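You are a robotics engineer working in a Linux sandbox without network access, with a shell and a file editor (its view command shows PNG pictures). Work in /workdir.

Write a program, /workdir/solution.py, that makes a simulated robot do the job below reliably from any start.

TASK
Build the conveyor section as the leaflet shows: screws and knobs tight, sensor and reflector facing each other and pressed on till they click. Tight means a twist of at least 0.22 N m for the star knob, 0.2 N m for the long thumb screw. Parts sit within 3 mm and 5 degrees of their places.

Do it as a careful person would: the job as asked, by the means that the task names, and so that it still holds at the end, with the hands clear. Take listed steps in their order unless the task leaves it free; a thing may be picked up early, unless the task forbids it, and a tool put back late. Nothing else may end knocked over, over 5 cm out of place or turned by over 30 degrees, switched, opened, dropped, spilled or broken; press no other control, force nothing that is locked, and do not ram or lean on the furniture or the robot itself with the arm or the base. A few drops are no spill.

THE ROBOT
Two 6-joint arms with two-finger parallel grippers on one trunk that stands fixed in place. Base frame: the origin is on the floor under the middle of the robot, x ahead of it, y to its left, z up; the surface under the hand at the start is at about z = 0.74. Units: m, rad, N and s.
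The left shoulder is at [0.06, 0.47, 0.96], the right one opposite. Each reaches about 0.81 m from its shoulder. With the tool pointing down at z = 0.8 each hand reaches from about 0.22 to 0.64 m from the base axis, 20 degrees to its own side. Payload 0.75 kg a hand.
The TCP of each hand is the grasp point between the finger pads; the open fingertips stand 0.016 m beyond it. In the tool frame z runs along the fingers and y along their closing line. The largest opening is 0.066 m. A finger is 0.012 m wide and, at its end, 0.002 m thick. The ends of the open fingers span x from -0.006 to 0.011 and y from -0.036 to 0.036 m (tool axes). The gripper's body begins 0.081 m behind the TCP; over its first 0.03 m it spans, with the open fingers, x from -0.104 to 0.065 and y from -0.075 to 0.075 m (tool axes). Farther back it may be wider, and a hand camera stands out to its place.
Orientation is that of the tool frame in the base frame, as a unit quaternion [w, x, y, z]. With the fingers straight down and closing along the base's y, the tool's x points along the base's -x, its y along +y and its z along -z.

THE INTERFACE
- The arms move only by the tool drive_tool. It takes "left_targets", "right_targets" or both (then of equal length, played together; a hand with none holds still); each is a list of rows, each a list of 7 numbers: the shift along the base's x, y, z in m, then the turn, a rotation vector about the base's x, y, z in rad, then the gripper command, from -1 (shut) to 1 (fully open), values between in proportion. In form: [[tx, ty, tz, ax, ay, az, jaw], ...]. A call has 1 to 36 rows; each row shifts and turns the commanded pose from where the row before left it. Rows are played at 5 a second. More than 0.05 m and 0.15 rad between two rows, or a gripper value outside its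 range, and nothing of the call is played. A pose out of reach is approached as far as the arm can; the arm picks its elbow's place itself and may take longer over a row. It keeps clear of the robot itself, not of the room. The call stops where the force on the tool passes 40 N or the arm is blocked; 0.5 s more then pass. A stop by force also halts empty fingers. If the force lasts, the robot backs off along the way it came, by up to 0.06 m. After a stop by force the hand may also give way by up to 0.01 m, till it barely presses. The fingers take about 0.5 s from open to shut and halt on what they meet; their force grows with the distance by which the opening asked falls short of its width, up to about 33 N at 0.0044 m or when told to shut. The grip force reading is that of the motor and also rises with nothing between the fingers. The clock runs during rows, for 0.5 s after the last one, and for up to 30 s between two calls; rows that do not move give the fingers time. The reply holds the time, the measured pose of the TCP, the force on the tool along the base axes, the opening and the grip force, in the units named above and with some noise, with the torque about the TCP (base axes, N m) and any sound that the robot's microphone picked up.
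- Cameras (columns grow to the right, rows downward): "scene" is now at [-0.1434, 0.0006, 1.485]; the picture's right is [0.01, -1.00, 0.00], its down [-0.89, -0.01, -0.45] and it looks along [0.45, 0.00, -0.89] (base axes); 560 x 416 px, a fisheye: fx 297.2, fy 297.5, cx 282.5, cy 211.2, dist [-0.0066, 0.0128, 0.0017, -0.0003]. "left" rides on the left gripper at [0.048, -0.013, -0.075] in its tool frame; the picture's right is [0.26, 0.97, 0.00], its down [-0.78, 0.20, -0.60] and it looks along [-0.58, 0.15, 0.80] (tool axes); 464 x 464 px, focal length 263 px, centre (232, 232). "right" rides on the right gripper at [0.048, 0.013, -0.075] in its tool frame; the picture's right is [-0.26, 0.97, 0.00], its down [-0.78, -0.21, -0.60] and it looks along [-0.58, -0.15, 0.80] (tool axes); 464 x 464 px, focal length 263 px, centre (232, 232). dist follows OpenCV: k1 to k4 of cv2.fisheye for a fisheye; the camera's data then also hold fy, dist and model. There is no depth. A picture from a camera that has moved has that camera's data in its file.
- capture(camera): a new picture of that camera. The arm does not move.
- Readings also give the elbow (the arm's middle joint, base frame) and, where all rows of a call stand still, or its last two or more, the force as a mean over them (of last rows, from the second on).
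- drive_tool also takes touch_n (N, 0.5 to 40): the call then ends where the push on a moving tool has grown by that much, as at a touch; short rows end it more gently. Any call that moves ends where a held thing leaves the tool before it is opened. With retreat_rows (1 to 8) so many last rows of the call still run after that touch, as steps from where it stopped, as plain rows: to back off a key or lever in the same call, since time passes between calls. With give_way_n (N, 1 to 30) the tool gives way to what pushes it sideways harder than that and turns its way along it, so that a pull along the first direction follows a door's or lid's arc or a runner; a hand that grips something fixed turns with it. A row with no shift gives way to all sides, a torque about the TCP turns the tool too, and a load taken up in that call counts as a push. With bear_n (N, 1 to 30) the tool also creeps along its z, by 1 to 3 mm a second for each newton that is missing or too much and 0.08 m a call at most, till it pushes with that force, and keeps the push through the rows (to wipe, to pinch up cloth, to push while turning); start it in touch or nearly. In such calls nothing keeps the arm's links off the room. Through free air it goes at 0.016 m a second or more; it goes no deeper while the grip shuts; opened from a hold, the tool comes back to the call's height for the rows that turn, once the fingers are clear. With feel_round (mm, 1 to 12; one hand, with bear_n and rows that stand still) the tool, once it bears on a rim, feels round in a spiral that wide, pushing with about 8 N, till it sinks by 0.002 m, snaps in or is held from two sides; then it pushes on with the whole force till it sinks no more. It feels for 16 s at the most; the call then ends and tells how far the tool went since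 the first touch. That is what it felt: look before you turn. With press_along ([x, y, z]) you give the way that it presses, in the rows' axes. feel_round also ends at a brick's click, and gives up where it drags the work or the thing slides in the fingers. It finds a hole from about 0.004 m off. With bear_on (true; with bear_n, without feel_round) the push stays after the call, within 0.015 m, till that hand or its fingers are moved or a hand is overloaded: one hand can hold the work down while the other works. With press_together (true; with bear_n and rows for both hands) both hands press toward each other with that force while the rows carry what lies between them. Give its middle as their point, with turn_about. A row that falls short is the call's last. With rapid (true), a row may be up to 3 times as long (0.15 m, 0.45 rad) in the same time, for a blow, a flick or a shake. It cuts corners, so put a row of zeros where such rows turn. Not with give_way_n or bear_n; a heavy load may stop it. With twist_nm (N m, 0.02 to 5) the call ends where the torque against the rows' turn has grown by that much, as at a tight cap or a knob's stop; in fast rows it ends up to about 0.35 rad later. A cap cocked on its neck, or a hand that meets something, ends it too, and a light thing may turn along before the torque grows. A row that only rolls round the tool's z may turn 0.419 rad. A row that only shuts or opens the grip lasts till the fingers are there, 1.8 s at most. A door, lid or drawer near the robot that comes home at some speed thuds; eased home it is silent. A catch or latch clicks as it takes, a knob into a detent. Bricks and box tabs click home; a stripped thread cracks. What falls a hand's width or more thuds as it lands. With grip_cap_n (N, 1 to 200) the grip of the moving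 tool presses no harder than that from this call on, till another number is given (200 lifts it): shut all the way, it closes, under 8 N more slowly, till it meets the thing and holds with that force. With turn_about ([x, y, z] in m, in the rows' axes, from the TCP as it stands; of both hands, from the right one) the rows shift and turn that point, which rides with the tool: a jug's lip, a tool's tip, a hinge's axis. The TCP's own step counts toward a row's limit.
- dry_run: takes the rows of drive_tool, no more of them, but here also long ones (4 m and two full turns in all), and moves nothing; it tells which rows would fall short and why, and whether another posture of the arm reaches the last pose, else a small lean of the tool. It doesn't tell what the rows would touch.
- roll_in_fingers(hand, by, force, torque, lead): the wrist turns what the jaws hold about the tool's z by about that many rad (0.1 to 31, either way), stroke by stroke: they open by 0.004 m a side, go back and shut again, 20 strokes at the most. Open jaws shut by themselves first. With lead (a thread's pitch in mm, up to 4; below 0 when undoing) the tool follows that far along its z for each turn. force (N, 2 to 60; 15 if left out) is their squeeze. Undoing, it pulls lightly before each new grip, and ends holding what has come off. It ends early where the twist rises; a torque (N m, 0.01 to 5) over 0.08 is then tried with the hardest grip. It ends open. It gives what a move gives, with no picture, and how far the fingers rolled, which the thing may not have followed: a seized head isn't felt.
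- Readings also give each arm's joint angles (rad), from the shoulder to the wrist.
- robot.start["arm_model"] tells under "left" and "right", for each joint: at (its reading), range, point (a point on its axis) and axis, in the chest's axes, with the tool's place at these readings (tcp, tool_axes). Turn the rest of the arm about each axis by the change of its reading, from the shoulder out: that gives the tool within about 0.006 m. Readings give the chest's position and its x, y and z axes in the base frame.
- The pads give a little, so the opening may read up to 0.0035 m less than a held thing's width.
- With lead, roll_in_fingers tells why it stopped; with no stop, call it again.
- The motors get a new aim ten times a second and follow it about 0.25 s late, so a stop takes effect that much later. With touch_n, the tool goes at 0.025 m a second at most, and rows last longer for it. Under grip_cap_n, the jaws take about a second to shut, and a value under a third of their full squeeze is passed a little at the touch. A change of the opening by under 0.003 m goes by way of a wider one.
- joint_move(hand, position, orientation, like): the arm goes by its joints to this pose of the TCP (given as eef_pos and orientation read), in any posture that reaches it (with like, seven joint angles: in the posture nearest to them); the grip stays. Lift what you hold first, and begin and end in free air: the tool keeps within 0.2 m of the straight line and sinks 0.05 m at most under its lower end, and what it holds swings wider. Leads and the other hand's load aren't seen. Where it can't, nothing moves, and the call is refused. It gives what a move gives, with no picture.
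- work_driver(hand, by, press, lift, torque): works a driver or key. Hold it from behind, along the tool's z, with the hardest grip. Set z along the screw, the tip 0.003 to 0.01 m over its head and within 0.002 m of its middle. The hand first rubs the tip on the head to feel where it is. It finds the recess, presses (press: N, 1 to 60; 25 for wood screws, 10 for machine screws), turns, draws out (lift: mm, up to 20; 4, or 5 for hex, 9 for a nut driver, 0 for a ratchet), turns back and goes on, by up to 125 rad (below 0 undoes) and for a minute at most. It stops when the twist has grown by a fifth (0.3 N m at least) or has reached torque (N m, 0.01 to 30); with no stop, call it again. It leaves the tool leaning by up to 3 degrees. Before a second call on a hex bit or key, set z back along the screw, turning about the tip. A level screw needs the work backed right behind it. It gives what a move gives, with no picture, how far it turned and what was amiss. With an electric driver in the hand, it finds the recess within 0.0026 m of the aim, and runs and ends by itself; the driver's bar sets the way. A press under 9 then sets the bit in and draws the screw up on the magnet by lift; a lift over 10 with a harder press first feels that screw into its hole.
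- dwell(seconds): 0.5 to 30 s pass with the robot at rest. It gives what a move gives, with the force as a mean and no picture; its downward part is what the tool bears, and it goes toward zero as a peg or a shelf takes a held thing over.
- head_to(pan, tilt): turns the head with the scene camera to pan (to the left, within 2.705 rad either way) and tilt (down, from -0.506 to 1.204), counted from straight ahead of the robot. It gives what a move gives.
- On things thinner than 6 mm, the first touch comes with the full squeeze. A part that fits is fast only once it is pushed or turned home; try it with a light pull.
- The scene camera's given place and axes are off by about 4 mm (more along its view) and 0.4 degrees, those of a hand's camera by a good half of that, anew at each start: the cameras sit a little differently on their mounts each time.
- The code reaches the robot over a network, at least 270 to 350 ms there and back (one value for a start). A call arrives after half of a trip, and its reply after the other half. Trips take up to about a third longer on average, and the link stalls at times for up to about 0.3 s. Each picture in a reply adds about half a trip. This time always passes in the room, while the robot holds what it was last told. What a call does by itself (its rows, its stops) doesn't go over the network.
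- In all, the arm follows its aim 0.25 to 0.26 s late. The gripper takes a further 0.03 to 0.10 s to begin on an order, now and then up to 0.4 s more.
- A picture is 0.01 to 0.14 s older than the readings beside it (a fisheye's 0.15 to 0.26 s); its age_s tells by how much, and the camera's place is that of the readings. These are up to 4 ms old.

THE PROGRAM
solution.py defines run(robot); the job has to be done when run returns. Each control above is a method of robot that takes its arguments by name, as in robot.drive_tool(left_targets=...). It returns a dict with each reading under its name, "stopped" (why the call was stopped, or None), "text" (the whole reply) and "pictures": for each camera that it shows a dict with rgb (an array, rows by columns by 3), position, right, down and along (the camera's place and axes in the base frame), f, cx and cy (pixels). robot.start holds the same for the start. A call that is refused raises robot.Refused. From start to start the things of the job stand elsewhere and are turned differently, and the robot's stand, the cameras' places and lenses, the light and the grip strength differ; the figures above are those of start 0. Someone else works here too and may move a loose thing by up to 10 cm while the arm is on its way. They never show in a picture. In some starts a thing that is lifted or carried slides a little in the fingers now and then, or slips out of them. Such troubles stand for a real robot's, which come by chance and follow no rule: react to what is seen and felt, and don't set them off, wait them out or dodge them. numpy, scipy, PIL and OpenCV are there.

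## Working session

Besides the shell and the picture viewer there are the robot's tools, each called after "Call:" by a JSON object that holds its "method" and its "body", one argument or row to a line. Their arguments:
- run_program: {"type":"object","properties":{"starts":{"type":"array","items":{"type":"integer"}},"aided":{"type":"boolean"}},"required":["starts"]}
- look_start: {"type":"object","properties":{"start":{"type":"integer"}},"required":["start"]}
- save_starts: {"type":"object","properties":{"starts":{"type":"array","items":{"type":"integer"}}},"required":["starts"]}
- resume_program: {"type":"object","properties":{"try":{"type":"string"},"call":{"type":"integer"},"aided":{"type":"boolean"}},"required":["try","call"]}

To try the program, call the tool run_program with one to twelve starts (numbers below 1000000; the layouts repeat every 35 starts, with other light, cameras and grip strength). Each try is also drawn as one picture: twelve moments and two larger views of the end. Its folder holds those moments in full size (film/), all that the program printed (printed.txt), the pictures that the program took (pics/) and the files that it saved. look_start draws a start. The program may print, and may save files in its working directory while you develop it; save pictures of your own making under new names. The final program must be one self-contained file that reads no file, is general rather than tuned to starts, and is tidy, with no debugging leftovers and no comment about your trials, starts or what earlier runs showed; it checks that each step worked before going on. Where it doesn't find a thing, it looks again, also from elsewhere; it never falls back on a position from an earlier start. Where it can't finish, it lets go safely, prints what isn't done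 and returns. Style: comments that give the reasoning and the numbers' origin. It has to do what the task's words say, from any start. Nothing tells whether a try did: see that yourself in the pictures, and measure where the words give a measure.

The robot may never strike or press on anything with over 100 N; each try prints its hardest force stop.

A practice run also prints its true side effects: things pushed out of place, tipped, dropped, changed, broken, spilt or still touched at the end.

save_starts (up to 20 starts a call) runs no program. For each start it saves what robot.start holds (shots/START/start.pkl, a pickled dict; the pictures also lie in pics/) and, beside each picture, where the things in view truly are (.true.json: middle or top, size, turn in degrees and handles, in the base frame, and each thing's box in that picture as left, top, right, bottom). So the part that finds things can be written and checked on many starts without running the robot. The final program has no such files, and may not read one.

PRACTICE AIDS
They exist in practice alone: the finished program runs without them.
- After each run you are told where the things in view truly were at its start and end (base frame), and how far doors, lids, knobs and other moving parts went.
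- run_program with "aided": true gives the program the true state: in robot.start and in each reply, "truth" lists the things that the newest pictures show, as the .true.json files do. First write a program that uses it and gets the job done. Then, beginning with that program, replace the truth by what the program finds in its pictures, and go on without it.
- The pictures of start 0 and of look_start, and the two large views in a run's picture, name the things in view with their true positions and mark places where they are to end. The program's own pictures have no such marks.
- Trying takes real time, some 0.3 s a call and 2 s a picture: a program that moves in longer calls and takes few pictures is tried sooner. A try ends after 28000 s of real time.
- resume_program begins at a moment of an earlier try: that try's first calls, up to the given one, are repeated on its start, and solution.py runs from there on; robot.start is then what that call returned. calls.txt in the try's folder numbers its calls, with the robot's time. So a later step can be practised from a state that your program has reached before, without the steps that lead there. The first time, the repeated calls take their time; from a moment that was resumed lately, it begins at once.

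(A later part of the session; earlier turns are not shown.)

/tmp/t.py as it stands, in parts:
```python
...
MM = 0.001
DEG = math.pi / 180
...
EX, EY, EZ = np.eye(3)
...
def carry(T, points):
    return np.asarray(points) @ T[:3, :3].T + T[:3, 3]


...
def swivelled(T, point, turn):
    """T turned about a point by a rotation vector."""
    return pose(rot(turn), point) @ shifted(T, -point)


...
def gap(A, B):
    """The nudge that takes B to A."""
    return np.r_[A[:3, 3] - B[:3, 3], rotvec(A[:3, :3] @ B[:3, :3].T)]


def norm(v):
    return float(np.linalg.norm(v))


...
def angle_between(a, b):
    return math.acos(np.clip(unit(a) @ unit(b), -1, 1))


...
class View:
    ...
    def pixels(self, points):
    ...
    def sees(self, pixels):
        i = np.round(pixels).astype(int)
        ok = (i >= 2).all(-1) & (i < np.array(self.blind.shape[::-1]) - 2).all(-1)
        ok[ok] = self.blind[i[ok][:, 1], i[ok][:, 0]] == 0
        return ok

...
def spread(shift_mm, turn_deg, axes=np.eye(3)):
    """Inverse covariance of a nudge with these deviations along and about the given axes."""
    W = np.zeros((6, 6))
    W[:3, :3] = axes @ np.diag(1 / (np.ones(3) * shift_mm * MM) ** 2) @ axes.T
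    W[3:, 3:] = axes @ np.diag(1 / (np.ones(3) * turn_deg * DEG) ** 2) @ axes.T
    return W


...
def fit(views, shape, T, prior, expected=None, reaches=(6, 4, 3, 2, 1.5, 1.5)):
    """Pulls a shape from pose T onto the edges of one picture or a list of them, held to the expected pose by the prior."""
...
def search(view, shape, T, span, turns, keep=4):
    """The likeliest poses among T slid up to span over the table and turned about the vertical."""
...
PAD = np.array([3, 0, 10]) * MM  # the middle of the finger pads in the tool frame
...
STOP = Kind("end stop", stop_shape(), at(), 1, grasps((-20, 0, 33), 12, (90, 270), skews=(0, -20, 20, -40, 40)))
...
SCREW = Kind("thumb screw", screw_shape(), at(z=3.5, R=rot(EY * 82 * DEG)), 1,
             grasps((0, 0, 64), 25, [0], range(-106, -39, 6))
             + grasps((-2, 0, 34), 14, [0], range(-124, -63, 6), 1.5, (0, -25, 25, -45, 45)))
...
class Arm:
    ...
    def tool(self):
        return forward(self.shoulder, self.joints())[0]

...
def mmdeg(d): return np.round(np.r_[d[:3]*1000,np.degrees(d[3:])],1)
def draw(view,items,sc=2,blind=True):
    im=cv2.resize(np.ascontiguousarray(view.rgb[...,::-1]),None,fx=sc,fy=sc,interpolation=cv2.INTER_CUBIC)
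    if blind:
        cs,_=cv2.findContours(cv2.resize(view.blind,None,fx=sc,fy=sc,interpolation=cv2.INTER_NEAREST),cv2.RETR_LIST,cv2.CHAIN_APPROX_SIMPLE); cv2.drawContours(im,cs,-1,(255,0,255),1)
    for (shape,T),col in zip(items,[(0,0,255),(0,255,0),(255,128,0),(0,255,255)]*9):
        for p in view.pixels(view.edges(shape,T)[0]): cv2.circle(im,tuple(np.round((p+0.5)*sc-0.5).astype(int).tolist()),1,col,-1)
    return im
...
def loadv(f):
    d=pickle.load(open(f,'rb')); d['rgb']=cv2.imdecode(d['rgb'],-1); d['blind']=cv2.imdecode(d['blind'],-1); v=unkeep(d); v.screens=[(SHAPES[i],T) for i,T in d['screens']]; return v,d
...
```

```bash
cd /workdir; for s in 033_start1036 032_start1020 033_start1032 033_start1031; do echo $s; awk '/checkpoint.*fitting the (far|near) thumb/{p=1} /checkpoint.*tighten/{p=0} p' runs/$s/log.txt | grep "checkpoint\|held thumb\|stop off\|TROUBLE\|down\|seated" | cut -c1-120 | head -44; done
```

```text
033_start1036
== checkpoint 358 fitting the far thumb screw t=721
 722.6 p118 seated end stop right score 0.76 n 243 [-0.  -0.1  0.4 -0.2 -0.   0. ]
  stop off 2.4
 740.6 p121 held thumb screw right score 0.60 n 89 [-0.9  0.8  0.2 -0.   0.1 -0.2]
 747.9 p122 held thumb screw right score 0.56 n 90 [ 0.4 -0.6 -1.3 -0.2  0.1 -0.1]
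 751.0 p124 held thumb screw right score 0.59 n 90 [ 0.5 -0.7 -1.4 -0.2  0.  -0.1]
  down [ 0.3 -0.3 -0.4  0.4 -0.1  0.1] [1.9 0.4 4.1]
 767.4 p127 seated thumb screw right score 0.52 n 135 [ 0.4 -0.3 -0.2 -1.4 -1.1  0.4]
== checkpoint 388 fitting the near thumb screw t=767
 772.1 p129 seated end stop right score 0.78 n 189 [ 0.9  1.   0.3 -0.1 -0.1  1.1]
  stop off 1.8
 793.6 p132 held thumb screw right score 0.65 n 106 [-1.9  1.1  1.3  0.5 -0.9  1.3]
 802.6 p133 held thumb screw right score 0.59 n 108 [ 1.8 -1.  -0.8 -0.1 -1.4  1.3]
 805.6 p135 held thumb screw right score 0.53 n 107 [ 1.9 -0.9 -0.8 -0.  -1.4  1.3]
 834.5 p137 held thumb screw right score 0.62 n 109 [-0.9 -6.3  0.3 -4.7  1.   0.5]
 837.7 p139 held thumb screw right score 0.54 n 109 [-0.   0.1 -0.   0.   0.  -0. ]
  down [-0.1  0.3 -0.7  0.1 -0.2  0.2] [-0.1  0.5  3. ]
 881.8 p142 seated thumb screw right score 0.72 n 126 [ 0.5 -0.3 -1.6 -3.5  0.8  0. ]
== checkpoint 600 fitting the near thumb screw t=1179
1180.8 p169 seated end stop right score 0.79 n 187 [-1.8 -2.9  0.5 -0.2 -0.   3.4]
  stop off 7.2
1199.1 p172 held thumb screw right score 0.70 n 109 [-0.   1.3  2.3  0.1  0.2 -1.4]
1204.2 p173 held thumb screw right score 0.60 n 108 [ 0.4 -0.3  0.1 -0.2 -0.2  0.3]
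1207.2 p175 held thumb screw right score 0.61 n 108 [ 0.4 -0.3  0.1 -0.2 -0.2  0.3]
1235.9 p177 held thumb screw right score 0.54 n 108 [ 1.5 -1.1  0.4 -0.8 -0.5  0.9]
1238.9 p179 held thumb screw right score 0.52 n 108 [ 1.4 -1.1  0.4 -0.8 -0.5  0.9]
  down [-0.4  0.3 -1.6 -0.2 -0.   0.1] [-0.2 -0.2  2. ]
1280.6 p182 seated thumb screw right score 0.55 n 123 [ 1.4 -4.1 -1.3 -7.8  1.2  1.3]
032_start1020
== checkpoint 424 fitting the far thumb screw t=825
 827.3 p135 seated end stop right score 0.80 n 224 [-0.  -0.  -0.4  0.4 -0.  -0. ]
  stop off 1.5
 847.3 p138 held thumb screw right score 0.77 n 111 [-0.4 -1.  -0.1  0.   0.  -0. ]
 855.3 p139 held thumb screw right score 0.71 n 110 [0.  0.7 1.  0.1 0.  0. ]
 858.4 p141 held thumb screw right score 0.72 n 110 [0.  0.7 1.  0.1 0.  0. ]
  down [-0.1  0.9 -0.7  0.2  0.1  0.2] [-7.5 -0.8  3.8]
 870.3 p144 seated thumb screw right score 0.67 n 131 [-0.4  1.2 -0.9  0.4 -0.   0. ]
== checkpoint 451 fitting the near thumb screw t=870
 874.6 p146 seated end stop right score 0.81 n 175 [-0.   0.  -0.6  0.5  0.1  0. ]
  stop off 1.5
 892.3 p149 held thumb screw right score 0.61 n 92 [-0.7 -0.3 -3.5  0.2  0.4  0.5]
 900.1 p150 held thumb screw right score 0.61 n 92 [-0.   0.3 -0.   0.2 -0.3  0.1]
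 903.1 p152 held thumb screw right score 0.63 n 92 [-0.   0.2 -0.   0.1 -0.3  0.1]
 929.5 p154 held thumb screw right score 0.60 n 91 [ 0.1 -3.1 -0.1 -0.7  0.4 -0.1]
 932.6 p156 held thumb screw right score 0.61 n 91 [ 0.  0.  0.  0. -0.  0.]
 974.8 p158 held thumb screw right score 0.49 n 92 [ 1.   0.1 -0.1  0.2 -0.8  0.2]
 976.7 p160 held thumb screw right score 0.49 n 92 [ 1.   0.2 -0.1  0.3 -0.8  0.2]
TROUBLE fitting the near thumb screw the thumb screw would not go into its place
1050.0 p162 held thumb screw right score 0.65 n 96 [ 0.2 -0.7 10.4  5.  10.   0.1]
  set down [-1.6  0.4 10.6  5.4 10.7 -0.1]
== checkpoint 554 fitting the near thumb screw t=1059
1063.5 p164 seated end stop right score 0.82 n 174 [ 0.4  0.3 -0.6  0.5  0.   0.1]
  stop off 1.7
1079.8 p167 held thumb screw right score 0.62 n 91 [ 0.6 -0.6 -0.3 -0.  -0.1  0.2]
1087.8 p168 held thumb screw right score 0.64 n 90 [ 0.1  0.3  0.4  0.2 -0.5  0.1]
1090.7 p170 held thumb screw right score 0.63 n 90 [ 0.1  0.3  0.4  0.2 -0.5  0.1]
  down [-0.8 -1.4 -0.8  0.3 -0.3  0.1] [-4.6 -1.8  7.5]
1106.6 p173 seated thumb screw right score 0.59 n 126 [ 0.   1.5 -0.9  0.7  0.5 -0. ]
033_start1032
== checkpoint 378 fitting the far thumb screw t=765
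 766.9 p116 seated end stop right score 0.80 n 222 [-0.1 -0.  -0.4 -0.4  0.  -0. ]
  stop off 2.8
 786.3 p119 held thumb screw right score 0.74 n 111 [-0.1  0.2  0.4  0.   0.2 -0.2]
 793.6 p120 held thumb screw right score 0.66 n 110 [-0.3 -0.2 -0.2  0.3  0.1 -0.3]
 796.7 p122 held thumb screw right score 0.69 n 108 [-0.3 -0.2 -0.2  0.3  0.1 -0.3]
 825.6 p124 held thumb screw right score 0.68 n 109 [-7.3 -4.9  1.  -3.6  5.6  0.4]
 828.9 p126 held thumb screw right score 0.71 n 109 [ 0.   0.1  0.   0.  -0.  -0. ]
  down [ 0.6  0.6 -0.2  0.3 -0.1 -0. ] [-0.8 -0.6  4.5]
 846.2 p129 seated thumb screw right score 0.68 n 127 [ 0.8  0.7 -1.2 -0.5  1.2 -0. ]
== checkpoint 430 fitting the near thumb screw t=846
 852.5 p131 seated end stop right score 0.80 n 171 [ 3.7  0.  -0.2 -0.3 -0.   0.8]
  stop off 1.8
 872.9 p134 held thumb screw right score 0.80 n 112 [-0.3  1.   0.4 -0.  -0.3  0.5]
 884.4 p135 held thumb screw right score 0.60 n 112 [ 0.4 -0.3 -0.6  0.2 -0.3  0.2]
 887.4 p137 held thumb screw right score 0.64 n 112 [ 0.5 -0.3 -0.6  0.2 -0.4  0.3]
  down [ 0.5  0.2 -0.2  0.2  0.1 -0.2] [ 0.3 -0.8  4.7]
 903.5 p140 seated thumb screw right score 0.56 n 126 [ 0.8  1.1 -1.4 -1.3 -0.6  0.1]
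033_start1031
== checkpoint 396 fitting the far thumb screw t=752
 754.2 p130 seated end stop right score 0.80 n 224 [-0.1  0.  -0.1 -0.3  0.  -0. ]
  stop off 0.6
 771.9 p133 held thumb screw right score 0.65 n 111 [ 0.8  1.1 -0.4 -0.6 -0.  -1.2]
 778.0 p134 held thumb screw right score 0.68 n 111 [-0.9  0.2  0.5  0.   1.  -0.7]
 780.9 p136 held thumb screw right score 0.68 n 111 [-0.9 -0.1  0.5 -0.1  0.9 -0.6]
  down [-0.3  0.2 -2.1 -0.  -0.1  0.2] [-2.5 -1.9  3. ]
 812.0 p139 seated thumb screw right score 0.40 n 133 [ 0.4  1.2  0.4 -4.2 -0.1 -0. ]
== checkpoint 432 fitting the near thumb screw t=812
 816.2 p141 seated end stop right score 0.77 n 175 [-0.3 -0.7 -0.  -0.2  0.   0.4]
  stop off 1.5
 833.1 p144 held thumb screw right score 0.69 n 98 [ 1.1  0.1  0.5 -0.   0.2 -0.2]
 839.5 p145 held thumb screw right score 0.69 n 96 [ 0.  -0.5  0.9 -0.4  0.4 -0.1]
 842.4 p147 held thumb screw right score 0.69 n 96 [-0.  -0.5  0.9 -0.4  0.5 -0.1]
  down [ 1.3  0.9  0.1  0.3  0.  -0.1] [-3.9 -1.6  7.7]
 853.6 p150 seated thumb screw right score 0.69 n 128 [-0.4  0.9 -0.7  0.4  0.2 -0. ]
== checkpoint 489 fitting the far thumb screw t=904
 906.7 p164 seated end stop right score 0.79 n 176 [ 0.7  8.4  0.2 -0.2  0.1 10. ]
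  stop off 13.6
TROUBLE fitting the far thumb screw the thumb screw is no longer where it was
== checkpoint 506 fitting the far thumb screw t=964
 966.5 p172 seated end stop right score 0.80 n 174 [-0.1  0.   0.2 -0.3  0.  -0.1]
  stop off 13.6
 983.7 p175 held thumb screw right score 0.63 n 109 [ 1.   0.5  0.6 -0.2  0.1  0.2]
 989.8 p176 held thumb screw right score 0.74 n 110 [-0.9 -0.4  1.9  0.  -0.4  0. ]
 992.9 p178 held thumb screw right score 0.72 n 110 [-0.2  0.  -0.   0.   0.1 -0.1]
  down [ 0.7  0.1 -1.1  0.  -0.1  0.1] [-1.4 -1.9  6.4]
1009.1 p181 seated thumb screw right score 0.77 n 122 [ 0.7  0.2 -1.8  0.4  1.1  0.1]
```

```bash
cd /workdir; cat > /tmp/x.py <<'E'
# draw stop (expected) + held screw in align views, and fit the stop there
import glob,sys
def go(run,ns):
    ims=[]
    for n in ns:
        v,d=loadv(f'runs/{run}/v/{n:03d}.pkl')
        stopT=[T for s,T in v.screens if s is STOP.shape][0]
        v.screens=[(s,T) for s,T in v.screens if s is not STOP.shape]+[(SCREW.shape,d['found'])]
        fs=[fit(v,STOP.shape,T,spread((3,3,1),(0.4,0.4,3)),stopT,reaches=(4,3,2,1.5,1.5)) for T in [stopT]+search(v,STOP.shape,stopT,0.008,np.arange(-6,7,2)*DEG)]
        f=max(fs,key=lambda f:f.score)
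        tip=d['found'][:3,3]
        holes=carry(f.T,[(0,0.036,0.008),(0,-0.036,0.008)]); k=np.argmin(np.linalg.norm(holes-tip,axis=1))
        h0=carry(stopT,[(0,0.036,0.008),(0,-0.036,0.008)])[k]
        print(run,n,'score %.2f n %d'%(f.score,f.count),'stop moved',mmdeg(gap(f.T,stopT)),'hole moved',(holes[k]-h0)/MM,'tip-hole',(tip-holes[k])/MM)
        im=draw(v,[(SCREW.shape,d['found']),(STOP.shape,f.T)],sc=3,blind=False)
        c=((v.pixels(tip)+0.5)*3).astype(int); im=cv2.copyMakeBorder(im,300,300,300,300,0)
        ims.append(im[c[1]+300-220:c[1]+300+220,c[0]+300-220:c[0]+300+220])
    return ims
A=go('033_start1036',[124,135,139,175,179])+go('032_start1020',[141,152,156,160,170])+go('033_start1032',[122,126,137])+go('033_start1031',[136,147])
cv2.imwrite('dev/m.png',cv2.resize(np.vstack([np.hstack(A[i:i+5]) for i in range(0,15,5)]),None,fx=0.85,fy=0.85,interpolation=cv2.INTER_AREA))
E
cat src/p*.py dev/dbg.py /tmp/x.py > /tmp/t.py; python3 /tmp/t.py
```

```text
033_start1036 124 score 0.68 n 150 stop moved [ 1.2 -0.   0.1 -0.   0.  -0. ] hole moved [ 1.24 -0.04  0.13] tip-hole [ 0.21 -1.86  4.2 ]
033_start1036 135 score 0.65 n 170 stop moved [-0.   0.5 -0.  -0.1 -0.2 -0.6] hole moved [-0.02  0.82 -0.2 ] tip-hole [-0.07 -2.23  4.88]
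033_start1036 139 score 0.56 n 172 stop moved [-0.4 -1.  -0.1 -0.1 -0.1  0.4] hole moved [-0.38 -1.18 -0.14] tip-hole [1.24 0.19 4.25]
033_start1036 175 score 0.62 n 144 stop moved [ 0.7  0.8 -0.6 -0.2 -0.1 -0.1] hole moved [ 0.73  0.89 -0.61] tip-hole [-1.29 -2.04  4.76]
033_start1036 179 score 0.64 n 143 stop moved [ 1.5  1.  -0.5 -0.2 -0.1  0. ] hole moved [ 1.48  1.   -0.58] tip-hole [-0.76 -1.49  5.95]
032_start1020 141 score 0.69 n 164 stop moved [-0.2 -0.3 -0.3 -0.  -0.  -0.1] hole moved [-0.19 -0.41 -0.22] tip-hole [-0.95  0.67  3.45]
032_start1020 152 score 0.78 n 67 stop moved [ 0.2 -0.6 -0.1  0.1 -0.   0.1] hole moved [ 0.15 -0.6  -0.15] tip-hole [0.26 0.38 3.73]
032_start1020 156 score 0.80 n 55 stop moved [ 0.7 -0.4 -0.4  0.1 -0.  -0.1] hole moved [ 0.74 -0.37 -0.38] tip-hole [-0.67  1.    5.13]
032_start1020 160 score 0.79 n 55 stop moved [ 0.8 -0.5 -0.5  0.1 -0.  -0.1] hole moved [ 0.78 -0.48 -0.56] tip-hole [-2.12  1.38  5.29]
032_start1020 170 score 0.78 n 59 stop moved [ 0.1 -0.4 -0.4  0.1  0.   0. ] hole moved [ 0.1  -0.4  -0.36] tip-hole [-0.74  0.78  4.95]
033_start1032 122 score 0.72 n 78 stop moved [ 0.2  0.7 -0.1 -0.2  0.  -0.8] hole moved [ 0.19  0.28 -0.11] tip-hole [-1.88 -1.72  3.5 ]
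033_start1032 126 score 0.65 n 73 stop moved [-0.2  0.5 -0.2 -0.2  0.  -1. ] hole moved [-0.22 -0.08 -0.26] tip-hole [-0.02  1.13  5.36]
033_start1032 137 score 0.73 n 142 stop moved [ 0.1  0.1  0.1 -0.2 -0.   0. ] hole moved [0.05 0.15 0.15] tip-hole [-0.92 -1.62  4.1 ]
033_start1031 136 score 0.74 n 139 stop moved [ 0.2  0.3 -0.1 -0.2 -0.   0.2] hole moved [ 0.15  0.49 -0.05] tip-hole [-0.87 -1.47  3.35]
033_start1031 147 score 0.74 n 71 stop moved [ 0.7 -0.3 -0.2  0.2  0.1  0. ] hole moved [ 0.73 -0.31 -0.09] tip-hole [-0.56  0.92  4.34]
```

View /workdir/dev/m.png

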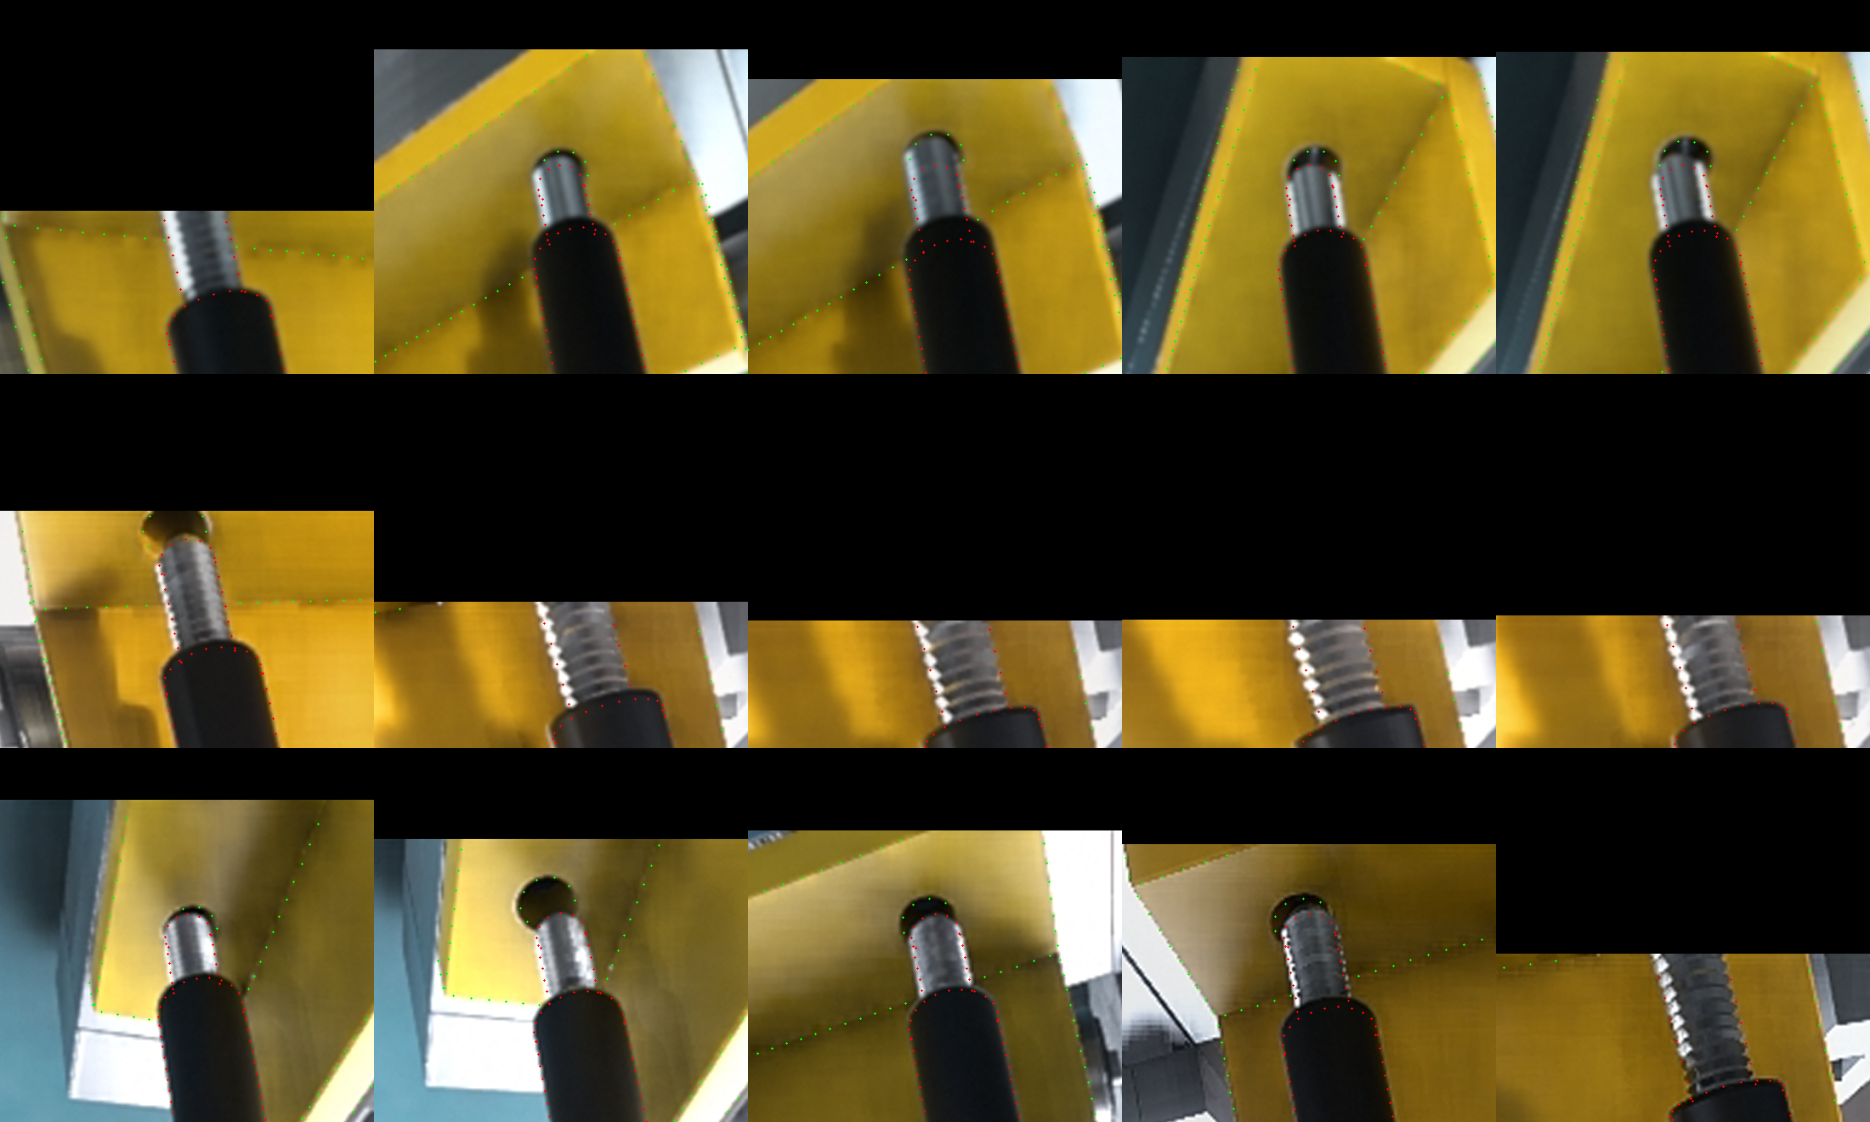

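```bash
cd /workdir; cat > /tmp/x.py <<'E'
import glob,sys,re
# last held view before each round of screw pecks, with the pecks' outcome
cases=[]
for f in sorted(glob.glob('runs/03[123]_*/log.txt')):
    L=open(f).read().split('\n'); last=None
    for i,l in enumerate(L):
        m=re.search(r' p(\d+) held (.*?) (left|right) ',l)
        if m: last=(int(m[1]),m[2],L[i-1])
        if l.startswith('   peck 0') and last and last[1]=='thumb screw':
            pk=[]
            for q in L[i:]:
                if not q.startswith('   peck'): break
                pk.append([float(x) for x in re.findall(r'\[(.*?)\]',q)[1].split()[:3]])
            cases.append((f[:-8],last[0],last[2],np.array(pk)))
pickle.dump(cases,open('/tmp/cases.pkl','wb'))
for run,n,sl,pk in cases:
    v,d=loadv(f'{run}/v/{n:03d}.pkl'); T0=d['found']
    axes,pads=v.tool[:3,:3],carry(v.tool,PAD)
    lever=np.eye(6); lever[:3,3:]=-np.cross(np.eye(3),T0[:3,3]-pads).T
    pr=lever.T@spread((1.5,0.5,1.5),(0.3,3,1),axes)@lever
    fs=[fit(v,SCREW.shape,swivelled(T0,pads,axes[:,1]*s*DEG),pr,T0,reaches=(4,3,2,1.5,1.5)) for s in np.arange(-7,7.1,1)]
    f=max(fs,key=lambda f:f.score); f0=fit(v,SCREW.shape,T0,spread(0.01,0.01),reaches=(1.5,))
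    dd=gap(f.T,T0); lean=angle_between(v.tool[:3,2],-EZ)/DEG
    tipvis=v.sees(v.pixels(carry(f.T,[(0,0,-0.003)])))[0]
    print(run[5:],n,'L%.0f'%lean,'vis' if tipvis else '   ','%.2f -> %.2f'%(f0.score,f.score),'tip',(dd[:3]/MM).round(1),'swing %.1f'%(dd[3:]@axes[:,1]/DEG),'| first',pk[0],'n',len(pk),'IN' if pk[-1,2]<5.3 else '')
E
cat src/p*.py dev/dbg.py /tmp/x.py > /tmp/t.py; python3 /tmp/t.py
```

```text
031_start70 109 L58 vis 0.61 -> 0.72 tip [ 0.4 -1.3 -0.2] swing 1.1 | first [ 1.2 -0.1  7.1] n 2 IN
031_start70 118 L64 vis 0.62 -> 0.65 tip [-0.  -0.1  0. ] swing -0.6 | first [-0.6  0.5 -0.9] n 1 IN
031_start74 104 L46 vis 0.62 -> 0.63 tip [-0.1 -0.   0.1] swing -0.1 | first [-1.8 -1.7 -0.7] n 1 IN
031_start74 113 L46 vis 0.57 -> 0.59 tip [-0.3  0.1  0.2] swing -0.4 | first [ 0.2 -1.1  1.7] n 1 IN
031_start80 148 L52 vis 0.84 -> 0.86 tip [-0.1  0.3  0.1] swing -0.1 | first [ 0.9 -0.3  7. ] n 10 
031_start80 152 L59     0.89 -> 0.89 tip [-0.1  0.1  0. ] swing 0.0 | first [2.  0.4 7.5] n 2 IN
031_start80 199 L72     0.85 -> 0.85 tip [ 0.  -0.1  0. ] swing -0.0 | first [ 1.2 -0.2  7.8] n 10 
031_start80 203 L71     0.81 -> 0.85 tip [-0.5  0.4  0. ] swing -0.9 | first [0.4 0.4 7.8] n 10 
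031_start80 207 L71     0.78 -> 0.85 tip [-0.5  0.5  0. ] swing -1.0 | first [ 0.1 -0.5  7.3] n 10 
031_start80 215 L72     0.78 -> 0.78 tip [-0.  0.  0.] swing -0.1 | first [ 0.7 -0.1  7.7] n 10 
031_start80 219 L72     0.78 -> 0.79 tip [-0.  0.  0.] swing -0.1 | first [1.  0.5 7.8] n 10 
031_start80 223 L72     0.77 -> 0.78 tip [-0.1  0.1  0. ] swing -0.3 | first [ 0.6 -0.4  7.6] n 10 
031_start80 231 L73     0.80 -> 0.80 tip [-0.1  0.1 -0. ] swing -0.1 | first [ 1.8 -0.2  7.6] n 10 
031_start80 235 L73     0.81 -> 0.81 tip [-0.   0.1 -0. ] swing -0.1 | first [-0.3 -0.1  7.6] n 10 
031_start80 239 L73     0.80 -> 0.80 tip [-0.  0.  0.] swing -0.0 | first [1.5 0.6 7.9] n 10 
031_start90 136 L64     0.67 -> 0.68 tip [-0.1 -0.1 -0. ] swing 0.1 | first [ 0.3 -0.1  1.8] n 1 IN
031_start90 145 L58 vis 0.71 -> 0.72 tip [-0.3  0.2 -0. ] swing -0.1 | first [2.  1.1 7.4] n 10 
031_start90 149 L66     0.65 -> 0.65 tip [-0.1 -0.  -0. ] swing 0.0 | first [1.8 0.4 1.4] n 1 IN
031_start99 119 L46 vis 0.55 -> 0.58 tip [-0.5 -0.8  0.2] swing 0.0 | first [1.1 0.2 7. ] n 10 
031_start99 123 L47 vis 0.66 -> 0.69 tip [-0.  -0.2 -0.1] swing 0.6 | first [1.6 0.9 6.8] n 6 IN
031_start99 132 L76     0.43 -> 0.63 tip [ 0.8 -2.3 -0.3] swing 2.4 | first [ 0.8 -0.1  8.1] n 10 
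031_start99 136 L80     0.65 -> 0.65 tip [ 0.  -0.1 -0. ] swing 0.1 | first [0.3 0.6 7.5] n 3 IN
032_start1016 106 L64     0.68 -> 0.65 tip [ 0.1 -0.2 -0.1] swing 0.7 | first [0.2 0.5 0.9] n 1 IN
032_start1016 117 L58 vis 0.61 -> 0.66 tip [-0.6  0.5 -0.1] swing -0.1 | first [-0.7 -0.4  1.2] n 1 IN
032_start1017 102 L52 vis 0.74 -> 0.74 tip [ 0.  0. -0.] swing -0.0 | first [0.6 0.  2.2] n 1 IN
032_start1017 117 L51 vis 0.68 -> 0.73 tip [ 0.3  0.8 -0.1] swing -0.2 | first [0.3 0.2 1.3] n 1 IN
032_start1018 111 L64     0.60 -> 0.60 tip [ 0.6 -1.2 -0.1] swing 1.4 | first [1.4 0.8 6.8] n 4 IN
032_start1018 126 L46 vis 0.71 -> 0.71 tip [-0.1 -0.   0. ] swing -0.2 | first [-0.9  0.9  1.8] n 1 IN
032_start1020 141 L58 vis 0.73 -> 0.73 tip [-0.1  0.1  0. ] swing -0.2 | first [ 0.4 -0.4  1.4] n 1 IN
032_start1020 152 L76     0.62 -> 0.66 tip [ 0.7 -2.2 -0.4] swing 1.8 | first [2.1 0.5 7.6] n 10 
032_start1020 156 L77     0.61 -> 0.62 tip [-0.1  0.3 -0. ] swing -0.5 | first [0.  0.4 7.1] n 16 
032_start1020 160 L77     0.49 -> 0.55 tip [ 0.8 -2.2  0.3] swing 1.8 | first [0.4 0.4 7. ] n 24 
032_start1020 170 L76     0.64 -> 0.67 tip [ 0.3 -0.5  0. ] swing 1.0 | first [0.5 0.6 1.6] n 1 IN
032_start1021 107 L64     0.66 -> 0.73 tip [ 0.4 -1.2 -0.1] swing 0.8 | first [-0.7 -0.   0. ] n 1 IN
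032_start1021 122 L58     0.77 -> 0.80 tip [ 0.  -0.2 -0. ] swing 0.4 | first [-0.4  0.1  0.7] n 1 IN
032_start1022 107 L75     0.69 -> 0.72 tip [-0.4 -0.7  0. ] swing -0.8 | first [1.6 1.1 8. ] n 4 IN
032_start1022 122 L75     0.70 -> 0.71 tip [ 0.   0.2 -0. ] swing 0.3 | first [0.2 0.3 1.4] n 1 IN
032_start1024 102 L54 vis 0.64 -> 0.64 tip [ 0.1 -0.1  0.1] swing -0.1 | first [-1.  -0.7 -0.5] n 1 IN
032_start1024 117 L46 vis 0.62 -> 0.62 tip [ 0.9  2.4 -0. ] swing -1.5 | first [ 0.4  0.1 -0.2] n 1 IN
032_start1026 133 L51 vis 0.60 -> 0.62 tip [-0.1  0.2 -0.1] swing 0.1 | first [ 0.2  3.1 11.9] n 10 
032_start1026 141 L56 vis 0.54 -> 0.68 tip [-0.2 -6.  -0.7] swing 4.7 | first [ 1.9  3.3 12.9] n 4 IN
032_start1026 209 L38 vis 0.51 -> 0.54 tip [-0.1  0.  -0.2] swing 0.6 | first [ 0.5 -0.3  2. ] n 1 IN
032_start1026 225 L49 vis 0.56 -> 0.64 tip [-0.1  0.1 -0.7] swing 1.8 | first [ 0.8  2.3 12.5] n 5 IN
032_start1028 104 L47 vis 0.70 -> 0.70 tip [ 0.2 -0.  -0. ] swing -0.0 | first [0.1 1.7 7.7] n 10 
032_start1028 108 L58     0.79 -> 0.81 tip [-0.3  0.1 -0. ] swing 0.1 | first [-0.  -0.7  2.1] n 1 IN
032_start1028 119 L52 vis 0.59 -> 0.62 tip [ 0.2 -0.2  0.2] swing -0.4 | first [-0.6 -0.6  1.3] n 1 IN
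032_start1029 100 L46 vis 0.69 -> 0.72 tip [-0.2 -0.2  0.2] swing -0.3 | first [ 0.2 -0.6  3. ] n 1 IN
032_start1029 115 L52 vis 0.64 -> 0.70 tip [ 0.1 -0.3  0.3] swing -0.5 | first [-0.1  0.7  1. ] n 1 IN
032_start1030 103 L52 vis 0.66 -> 0.70 tip [-0.5  0.1  0. ] swing 0.2 | first [-0.3  1.5  7.7] n 2 IN
032_start1030 118 L65     0.70 -> 0.71 tip [ 0.  -0.1 -0. ] swing 0.2 | first [ 0.1 -0.3  1.3] n 1 IN
033_start1031 136 L52 vis 0.68 -> 0.76 tip [-0.2 -1.1  0.1] swing 0.2 | first [0.7 0.8 7.7] n 10 IN
033_start1031 147 L76     0.69 -> 0.74 tip [ 0.4 -1.1  0.1] swing 0.9 | first [-0.2  0.7  0.4] n 1 IN
033_start1031 178 L40 vis 0.72 -> 0.74 tip [-0.5  0.   0.1] swing 0.2 | first [1.1 1.  0.5] n 1 IN
033_start1032 122 L40 vis 0.69 -> 0.70 tip [-0.1  0.   0.2] swing -0.3 | first [0.9 2.  7.1] n 10 
033_start1032 126 L47 vis 0.71 -> 0.71 tip [-0. -0.  0.] swing -0.1 | first [-0.4  0.5  1.9] n 1 IN
033_start1032 137 L46 vis 0.64 -> 0.67 tip [ 0.5  0.3 -0. ] swing -0.5 | first [-0.3 -0.6  1.4] n 1 IN
033_start1033 127 L52 vis 0.63 -> 0.63 tip [-0.3 -0.1  0.1] swing -0.1 | first [0.9 0.5 1.7] n 1 IN
033_start1033 142 L39 vis 0.60 -> 0.66 tip [ 0.7 -0.  -0.2] swing 0.1 | first [-0.6 -0.8  1.8] n 1 IN
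033_start1034 106 L49 vis 0.73 -> 0.73 tip [ 0.1 -0.  -0. ] swing 0.1 | first [-0.3 -1.9  0.4] n 1 IN
033_start1034 121 L52 vis 0.65 -> 0.66 tip [ 0.2 -0.  -0.1] swing -0.1 | first [-0.4 -0.7  0.7] n 1 IN
033_start1036 124 L64     0.58 -> 0.65 tip [ 0.3 -0.6 -0.1] swing 1.4 | first [-0.2  0.1  2.3] n 1 IN
033_start1036 135 L39 vis 0.53 -> 0.61 tip [ 0.8  1.5 -0. ] swing -1.2 | first [0.3 0.9 6.8] n 10 
033_start1036 139 L45 vis 0.54 -> 0.62 tip [-0.4 -1.2 -0.6] swing 1.7 | first [1.3 1.1 7.3] n 14 IN
033_start1036 175 L40 vis 0.61 -> 0.61 tip [ 0.1 -0.   0. ] swing -0.1 | first [-0.4  1.7  6.7] n 10 
033_start1036 179 L40 vis 0.52 -> 0.59 tip [ 0.9  0.2 -0.3] swing 0.2 | first [0.4 1.4 6.7] n 12 IN
033_start1037 105 L70     0.72 -> 0.75 tip [ 0.4 -0.4 -0. ] swing 0.9 | first [ 0.6 -0.5  0.8] n 1 IN
033_start1037 120 L52 vis 0.70 -> 0.71 tip [ 0.   0.3 -0.1] swing 0.0 | first [-0.7 -0.6  0.3] n 1 IN
033_start1038 103 L40 vis 0.79 -> 0.80 tip [0.2 0.1 0. ] swing -0.2 | first [-0.1 -0.7  0.1] n 1 IN
033_start1038 114 L69     0.67 -> 0.72 tip [-0.1  0.2 -0.2] swing 0.6 | first [0.7 1.  1.1] n 1 IN
033_start1040 150 L52 vis 0.73 -> 0.74 tip [ 0.1  0.9 -0.1] swing -0.3 | first [ 0.9 -0.3  2.2] n 1 IN
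033_start1040 165 L58 vis 0.67 -> 0.76 tip [-0.  -0.2 -0.4] swing 1.4 | first [-0.2 -0.1  2. ] n 1 IN
033_start1041 108 L52 vis 0.74 -> 0.77 tip [-0.4  0.   0.1] swing -0.1 | first [-0.3 -0.4  1.9] n 1 IN
033_start1041 123 L52 vis 0.72 -> 0.74 tip [-0.4  0.1  0. ] swing 0.1 | first [ 0.9 -0.7  0.5] n 1 IN
033_start1042 109 L64     0.70 -> 0.74 tip [ 0.2 -0.4 -0.1] swing 0.9 | first [1.3 0.3 1.7] n 1 IN
033_start1042 120 L52 vis 0.71 -> 0.73 tip [ 0.1 -0.1  0.1] swing -0.2 | first [ 0.3 -0.6  0.8] n 1 IN
033_start1043 111 L64     0.65 -> 0.66 tip [ 0.2 -0.4 -0.1] swing 1.3 | first [-0.8 -0.1  0.3] n 1 IN
033_start1043 122 L45 vis 0.65 -> 0.67 tip [-0.3 -0.2  0.1] swing -0.2 | first [ 1.3 -0.8  2.6] n 1 IN
```

```bash
cd /workdir; python3 - <<'E'
import pickle
for run,n,sl,pk in pickle.load(open('/tmp/cases.pkl','rb')):
    if '031_start80' not in run: print(run[5:],n,sl.strip(),'| n',len(pk),'IN' if pk[-1,2]<5.3 else '')
E
```

```text
031_start70 109 slid? 0.61 0.72 91 [ 0.3 -0.5 -1.3  0.   1.5 -0.1] | n 2 IN
031_start70 118 slid? 0.62 0.70 102 [-0.9 -0.1 -0.5 -0.  -1.2  0.2] | n 1 IN
031_start74 104 slid? 0.62 0.63 109 [-0.1  0.6 -0.1 -0.  -0.2 -0. ] | n 1 IN
031_start74 113 slid? 0.57 0.59 109 [ 0.9  0.6 -0.3 -0.1 -0.8  0.7] | n 1 IN
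031_start90 136 slid? 0.52 0.67 109 [-0.3 -0.7 -2.2  0.   1.1 -0.2] | n 1 IN
031_start90 145 slid? 0.71 0.70 98 [ 1.7 -0.1 -1.  -0.   2.1  0.3] | n 10 
031_start90 149 slid? 0.65 0.68 91 [-0.3  0.2  0.3 -0.  -1.2  0.3] | n 1 IN
031_start99 119 slid? 0.55 0.59 109 [-0.1 -1.1 -1.2  0.1 -0.3 -0.9] | n 10 
031_start99 123 slid? 0.66 0.65 110 [ 1.4 -0.6 -3.2  0.   1.6 -0.5] | n 6 IN
031_start99 132 slid? 0.43 0.51 94 [-2.  -0.1  6.  -0.  -1.   0.1] | n 10 
031_start99 136 slid? 0.65 0.65 90 [ 0.   0.1 -0.1 -0.   0.2  0.1] | n 3 IN
032_start1016 106 slid? 0.68 0.65 104 [ 0.1  0.1 -0.1 -0.   0.9  0.4] | n 1 IN
032_start1016 117 slid? 0.61 0.66 116 [ 0.5  0.9  1.3 -0.1 -0.2  1.2] | n 1 IN
032_start1017 102 slid? 0.74 0.74 115 [ 1.5 -0.4  0.3  0.  -0.1 -0.1] | n 1 IN
032_start1017 117 slid? 0.68 0.73 115 [ 1.5 -1.4  0.8  0.1 -0.2 -1.4] | n 1 IN
032_start1018 111 slid? 0.60 0.61 110 [ 0.4 -0.7 -2.   0.   2.6 -0.7] | n 4 IN
032_start1018 126 slid? 0.71 0.71 113 [ 1.8 -0.3  0.   0.  -0.2 -0. ] | n 1 IN
032_start1020 141 slid? 0.72 0.71 110 [-1.  -0.2 -0.3 -0.  -0.3  0. ] | n 1 IN
032_start1020 152 slid? 0.63 0.68 93 [ 1.   0.1 -1.9 -0.   1.7 -0.3] | n 10 
032_start1020 156 slid? 0.61 0.62 91 [-0.2 -0.1  0.7  0.  -1.1 -0.2] | n 16 
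032_start1020 160 slid? 0.49 0.56 90 [ 0.4 -0.7 -3.1 -0.   2.5 -0.7] | n 24 
032_start1020 170 slid? 0.63 0.67 92 [-0.2 -0.2 -0.8  0.   1.6 -0.7] | n 1 IN
032_start1021 107 slid? 0.66 0.74 88 [ 0.2 -0.8 -1.3  0.   0.6 -0.4] | n 1 IN
032_start1021 122 slid? 0.77 0.80 108 [-0.7 -0.  -0.6 -0.   0.9  0.3] | n 1 IN
032_start1022 107 slid? 0.69 0.72 99 [ 0.2  0.2  1.4 -0.  -1.4  0. ] | n 4 IN
032_start1022 122 slid? 0.70 0.71 98 [ 0.3 -0.9 -0.2  0.   0.4 -1. ] | n 1 IN
032_start1024 102 slid? 0.64 0.64 115 [ 0.1  0.  -0.3 -0.  -0.   0. ] | n 1 IN
032_start1024 117 slid? 0.62 0.62 108 [ 1.2 -0.8 -0.3  0.1 -0.4 -0.8] | n 1 IN
032_start1026 133 slid? 0.60 0.62 128 [ 0.2  0.1  0.4 -0.1  0.2  0.9] | n 10 
032_start1026 141 slid? 0.55 0.69 112 [ 4.1  0.8 -4.6 -0.1  5.   0.6] | n 4 IN
032_start1026 209 slid? 0.51 0.55 114 [ 0.2  0.   0.1 -0.2  1.   1.1] | n 1 IN
032_start1026 225 slid? 0.56 0.69 120 [ 0.9  0.3  0.9 -0.1  2.7  1.5] | n 5 IN
032_start1028 104 slid? 0.70 0.70 109 [-0.4 -0.1  0.5  0.  -0.2 -0. ] | n 10 
032_start1028 108 slid? 0.79 0.81 109 [ 0.2 -0.  -0.4  0.   0.1 -0.1] | n 1 IN
032_start1028 119 slid? 0.59 0.62 111 [ 0.1 -0.9 -0.6  0.1 -0.6 -1. ] | n 1 IN
032_start1029 100 slid? 0.69 0.72 109 [-0.2 -0.6 -0.6  0.1 -0.3 -0.7] | n 1 IN
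032_start1029 115 slid? 0.64 0.70 112 [ 0.5 -0.7 -0.7  0.1 -0.6 -0.9] | n 1 IN
032_start1030 103 slid? 0.66 0.76 117 [ 1.9  0.4 -0.5 -0.1  4.9  1.1] | n 2 IN
032_start1030 118 slid? 0.70 0.71 108 [ 0.3  0.  -0.2 -0.   0.3  0.1] | n 1 IN
033_start1031 136 slid? 0.68 0.76 111 [ 0.3  1.1 -1.6 -0.1  0.3  1.4] | n 10 IN
033_start1031 147 slid? 0.69 0.74 96 [-0.5  0.3 -1.9 -0.   1.3  0.8] | n 1 IN
033_start1031 178 slid? 0.72 0.74 110 [ 0.5  0.1 -0.5 -0.   0.3  0.1] | n 1 IN
033_start1032 122 slid? 0.69 0.70 108 [ 0.4  0.1 -0.4 -0.1 -0.4  0.5] | n 10 
033_start1032 126 slid? 0.71 0.71 109 [-0.1  0.1  0.1 -0.  -0.   0. ] | n 1 IN
033_start1032 137 slid? 0.64 0.66 112 [ 0.5 -0.6  0.4  0.1 -0.8 -0.6] | n 1 IN
033_start1033 127 slid? 0.63 0.63 116 [ 1.1  1.  -0.6 -0.1 -0.2  1.1] | n 1 IN
033_start1033 142 slid? 0.60 0.67 107 [-0.7 -1.   1.1  0.1 -0.1 -0.9] | n 1 IN
033_start1034 106 slid? 0.72 0.73 116 [ 0.  -0.   0.1 -0.   0.2  0.1] | n 1 IN
033_start1034 121 slid? 0.65 0.66 115 [ 1.4 -0.1  0.9 -0.  -0.4  0.1] | n 1 IN
033_start1036 124 slid? 0.59 0.68 103 [ 2.3  0.1 -1.  -0.   3.2  0.4] | n 1 IN
033_start1036 135 slid? 0.53 0.60 112 [ 2.3 -2.4  1.4  0.2  2.3 -2. ] | n 10 
033_start1036 139 slid? 0.54 0.61 109 [ 3.2  0.4 -2.7 -0.   3.3  0.3] | n 14 IN
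033_start1036 175 slid? 0.61 0.61 106 [-0.2 -0.5 -0.1  0.  -0.2 -0.5] | n 10 
033_start1036 179 slid? 0.52 0.57 108 [ 1.  -1.5 -1.7  0.1  1.1 -1.2] | n 12 IN
033_start1037 105 slid? 0.72 0.75 94 [-0.3 -0.3 -0.9  0.   1.3  0.1] | n 1 IN
033_start1037 120 slid? 0.70 0.71 115 [ 0.9 -0.6  0.8  0.  -0.1 -0.6] | n 1 IN
033_start1038 103 slid? 0.79 0.80 106 [-0.2 -1.8  0.1  0.2 -0.3 -1.9] | n 1 IN
033_start1038 114 slid? 0.67 0.72 103 [ 1.3 -0.2  1.   0.   0.7  0. ] | n 1 IN
033_start1040 150 slid? 0.73 0.73 113 [-0.5  0.1  1.6 -0.  -0.7  0.1] | n 1 IN
033_start1040 165 slid? 0.67 0.77 115 [ 0.8  0.2  0.4 -0.   1.4  0.5] | n 1 IN
033_start1041 108 slid? 0.74 0.77 110 [ 0.4 -0.4 -0.9  0.   0.  -0.2] | n 1 IN
033_start1041 123 slid? 0.72 0.74 112 [ 1.2  0.5 -0.7 -0.   0.4  0.7] | n 1 IN
033_start1042 109 slid? 0.70 0.75 87 [ 1.  -0.4 -0.9  0.   2.1 -0.2] | n 1 IN
033_start1042 120 slid? 0.71 0.73 110 [-0.7 -0.9 -0.3  0.1 -0.4 -1. ] | n 1 IN
033_start1043 111 slid? 0.65 0.66 107 [ 0.5 -0.  -0.5  0.   1.8 -0.2] | n 1 IN
033_start1043 122 slid? 0.65 0.68 109 [ 0.3  0.  -0.9 -0.  -0.3  0.3] | n 1 IN
```

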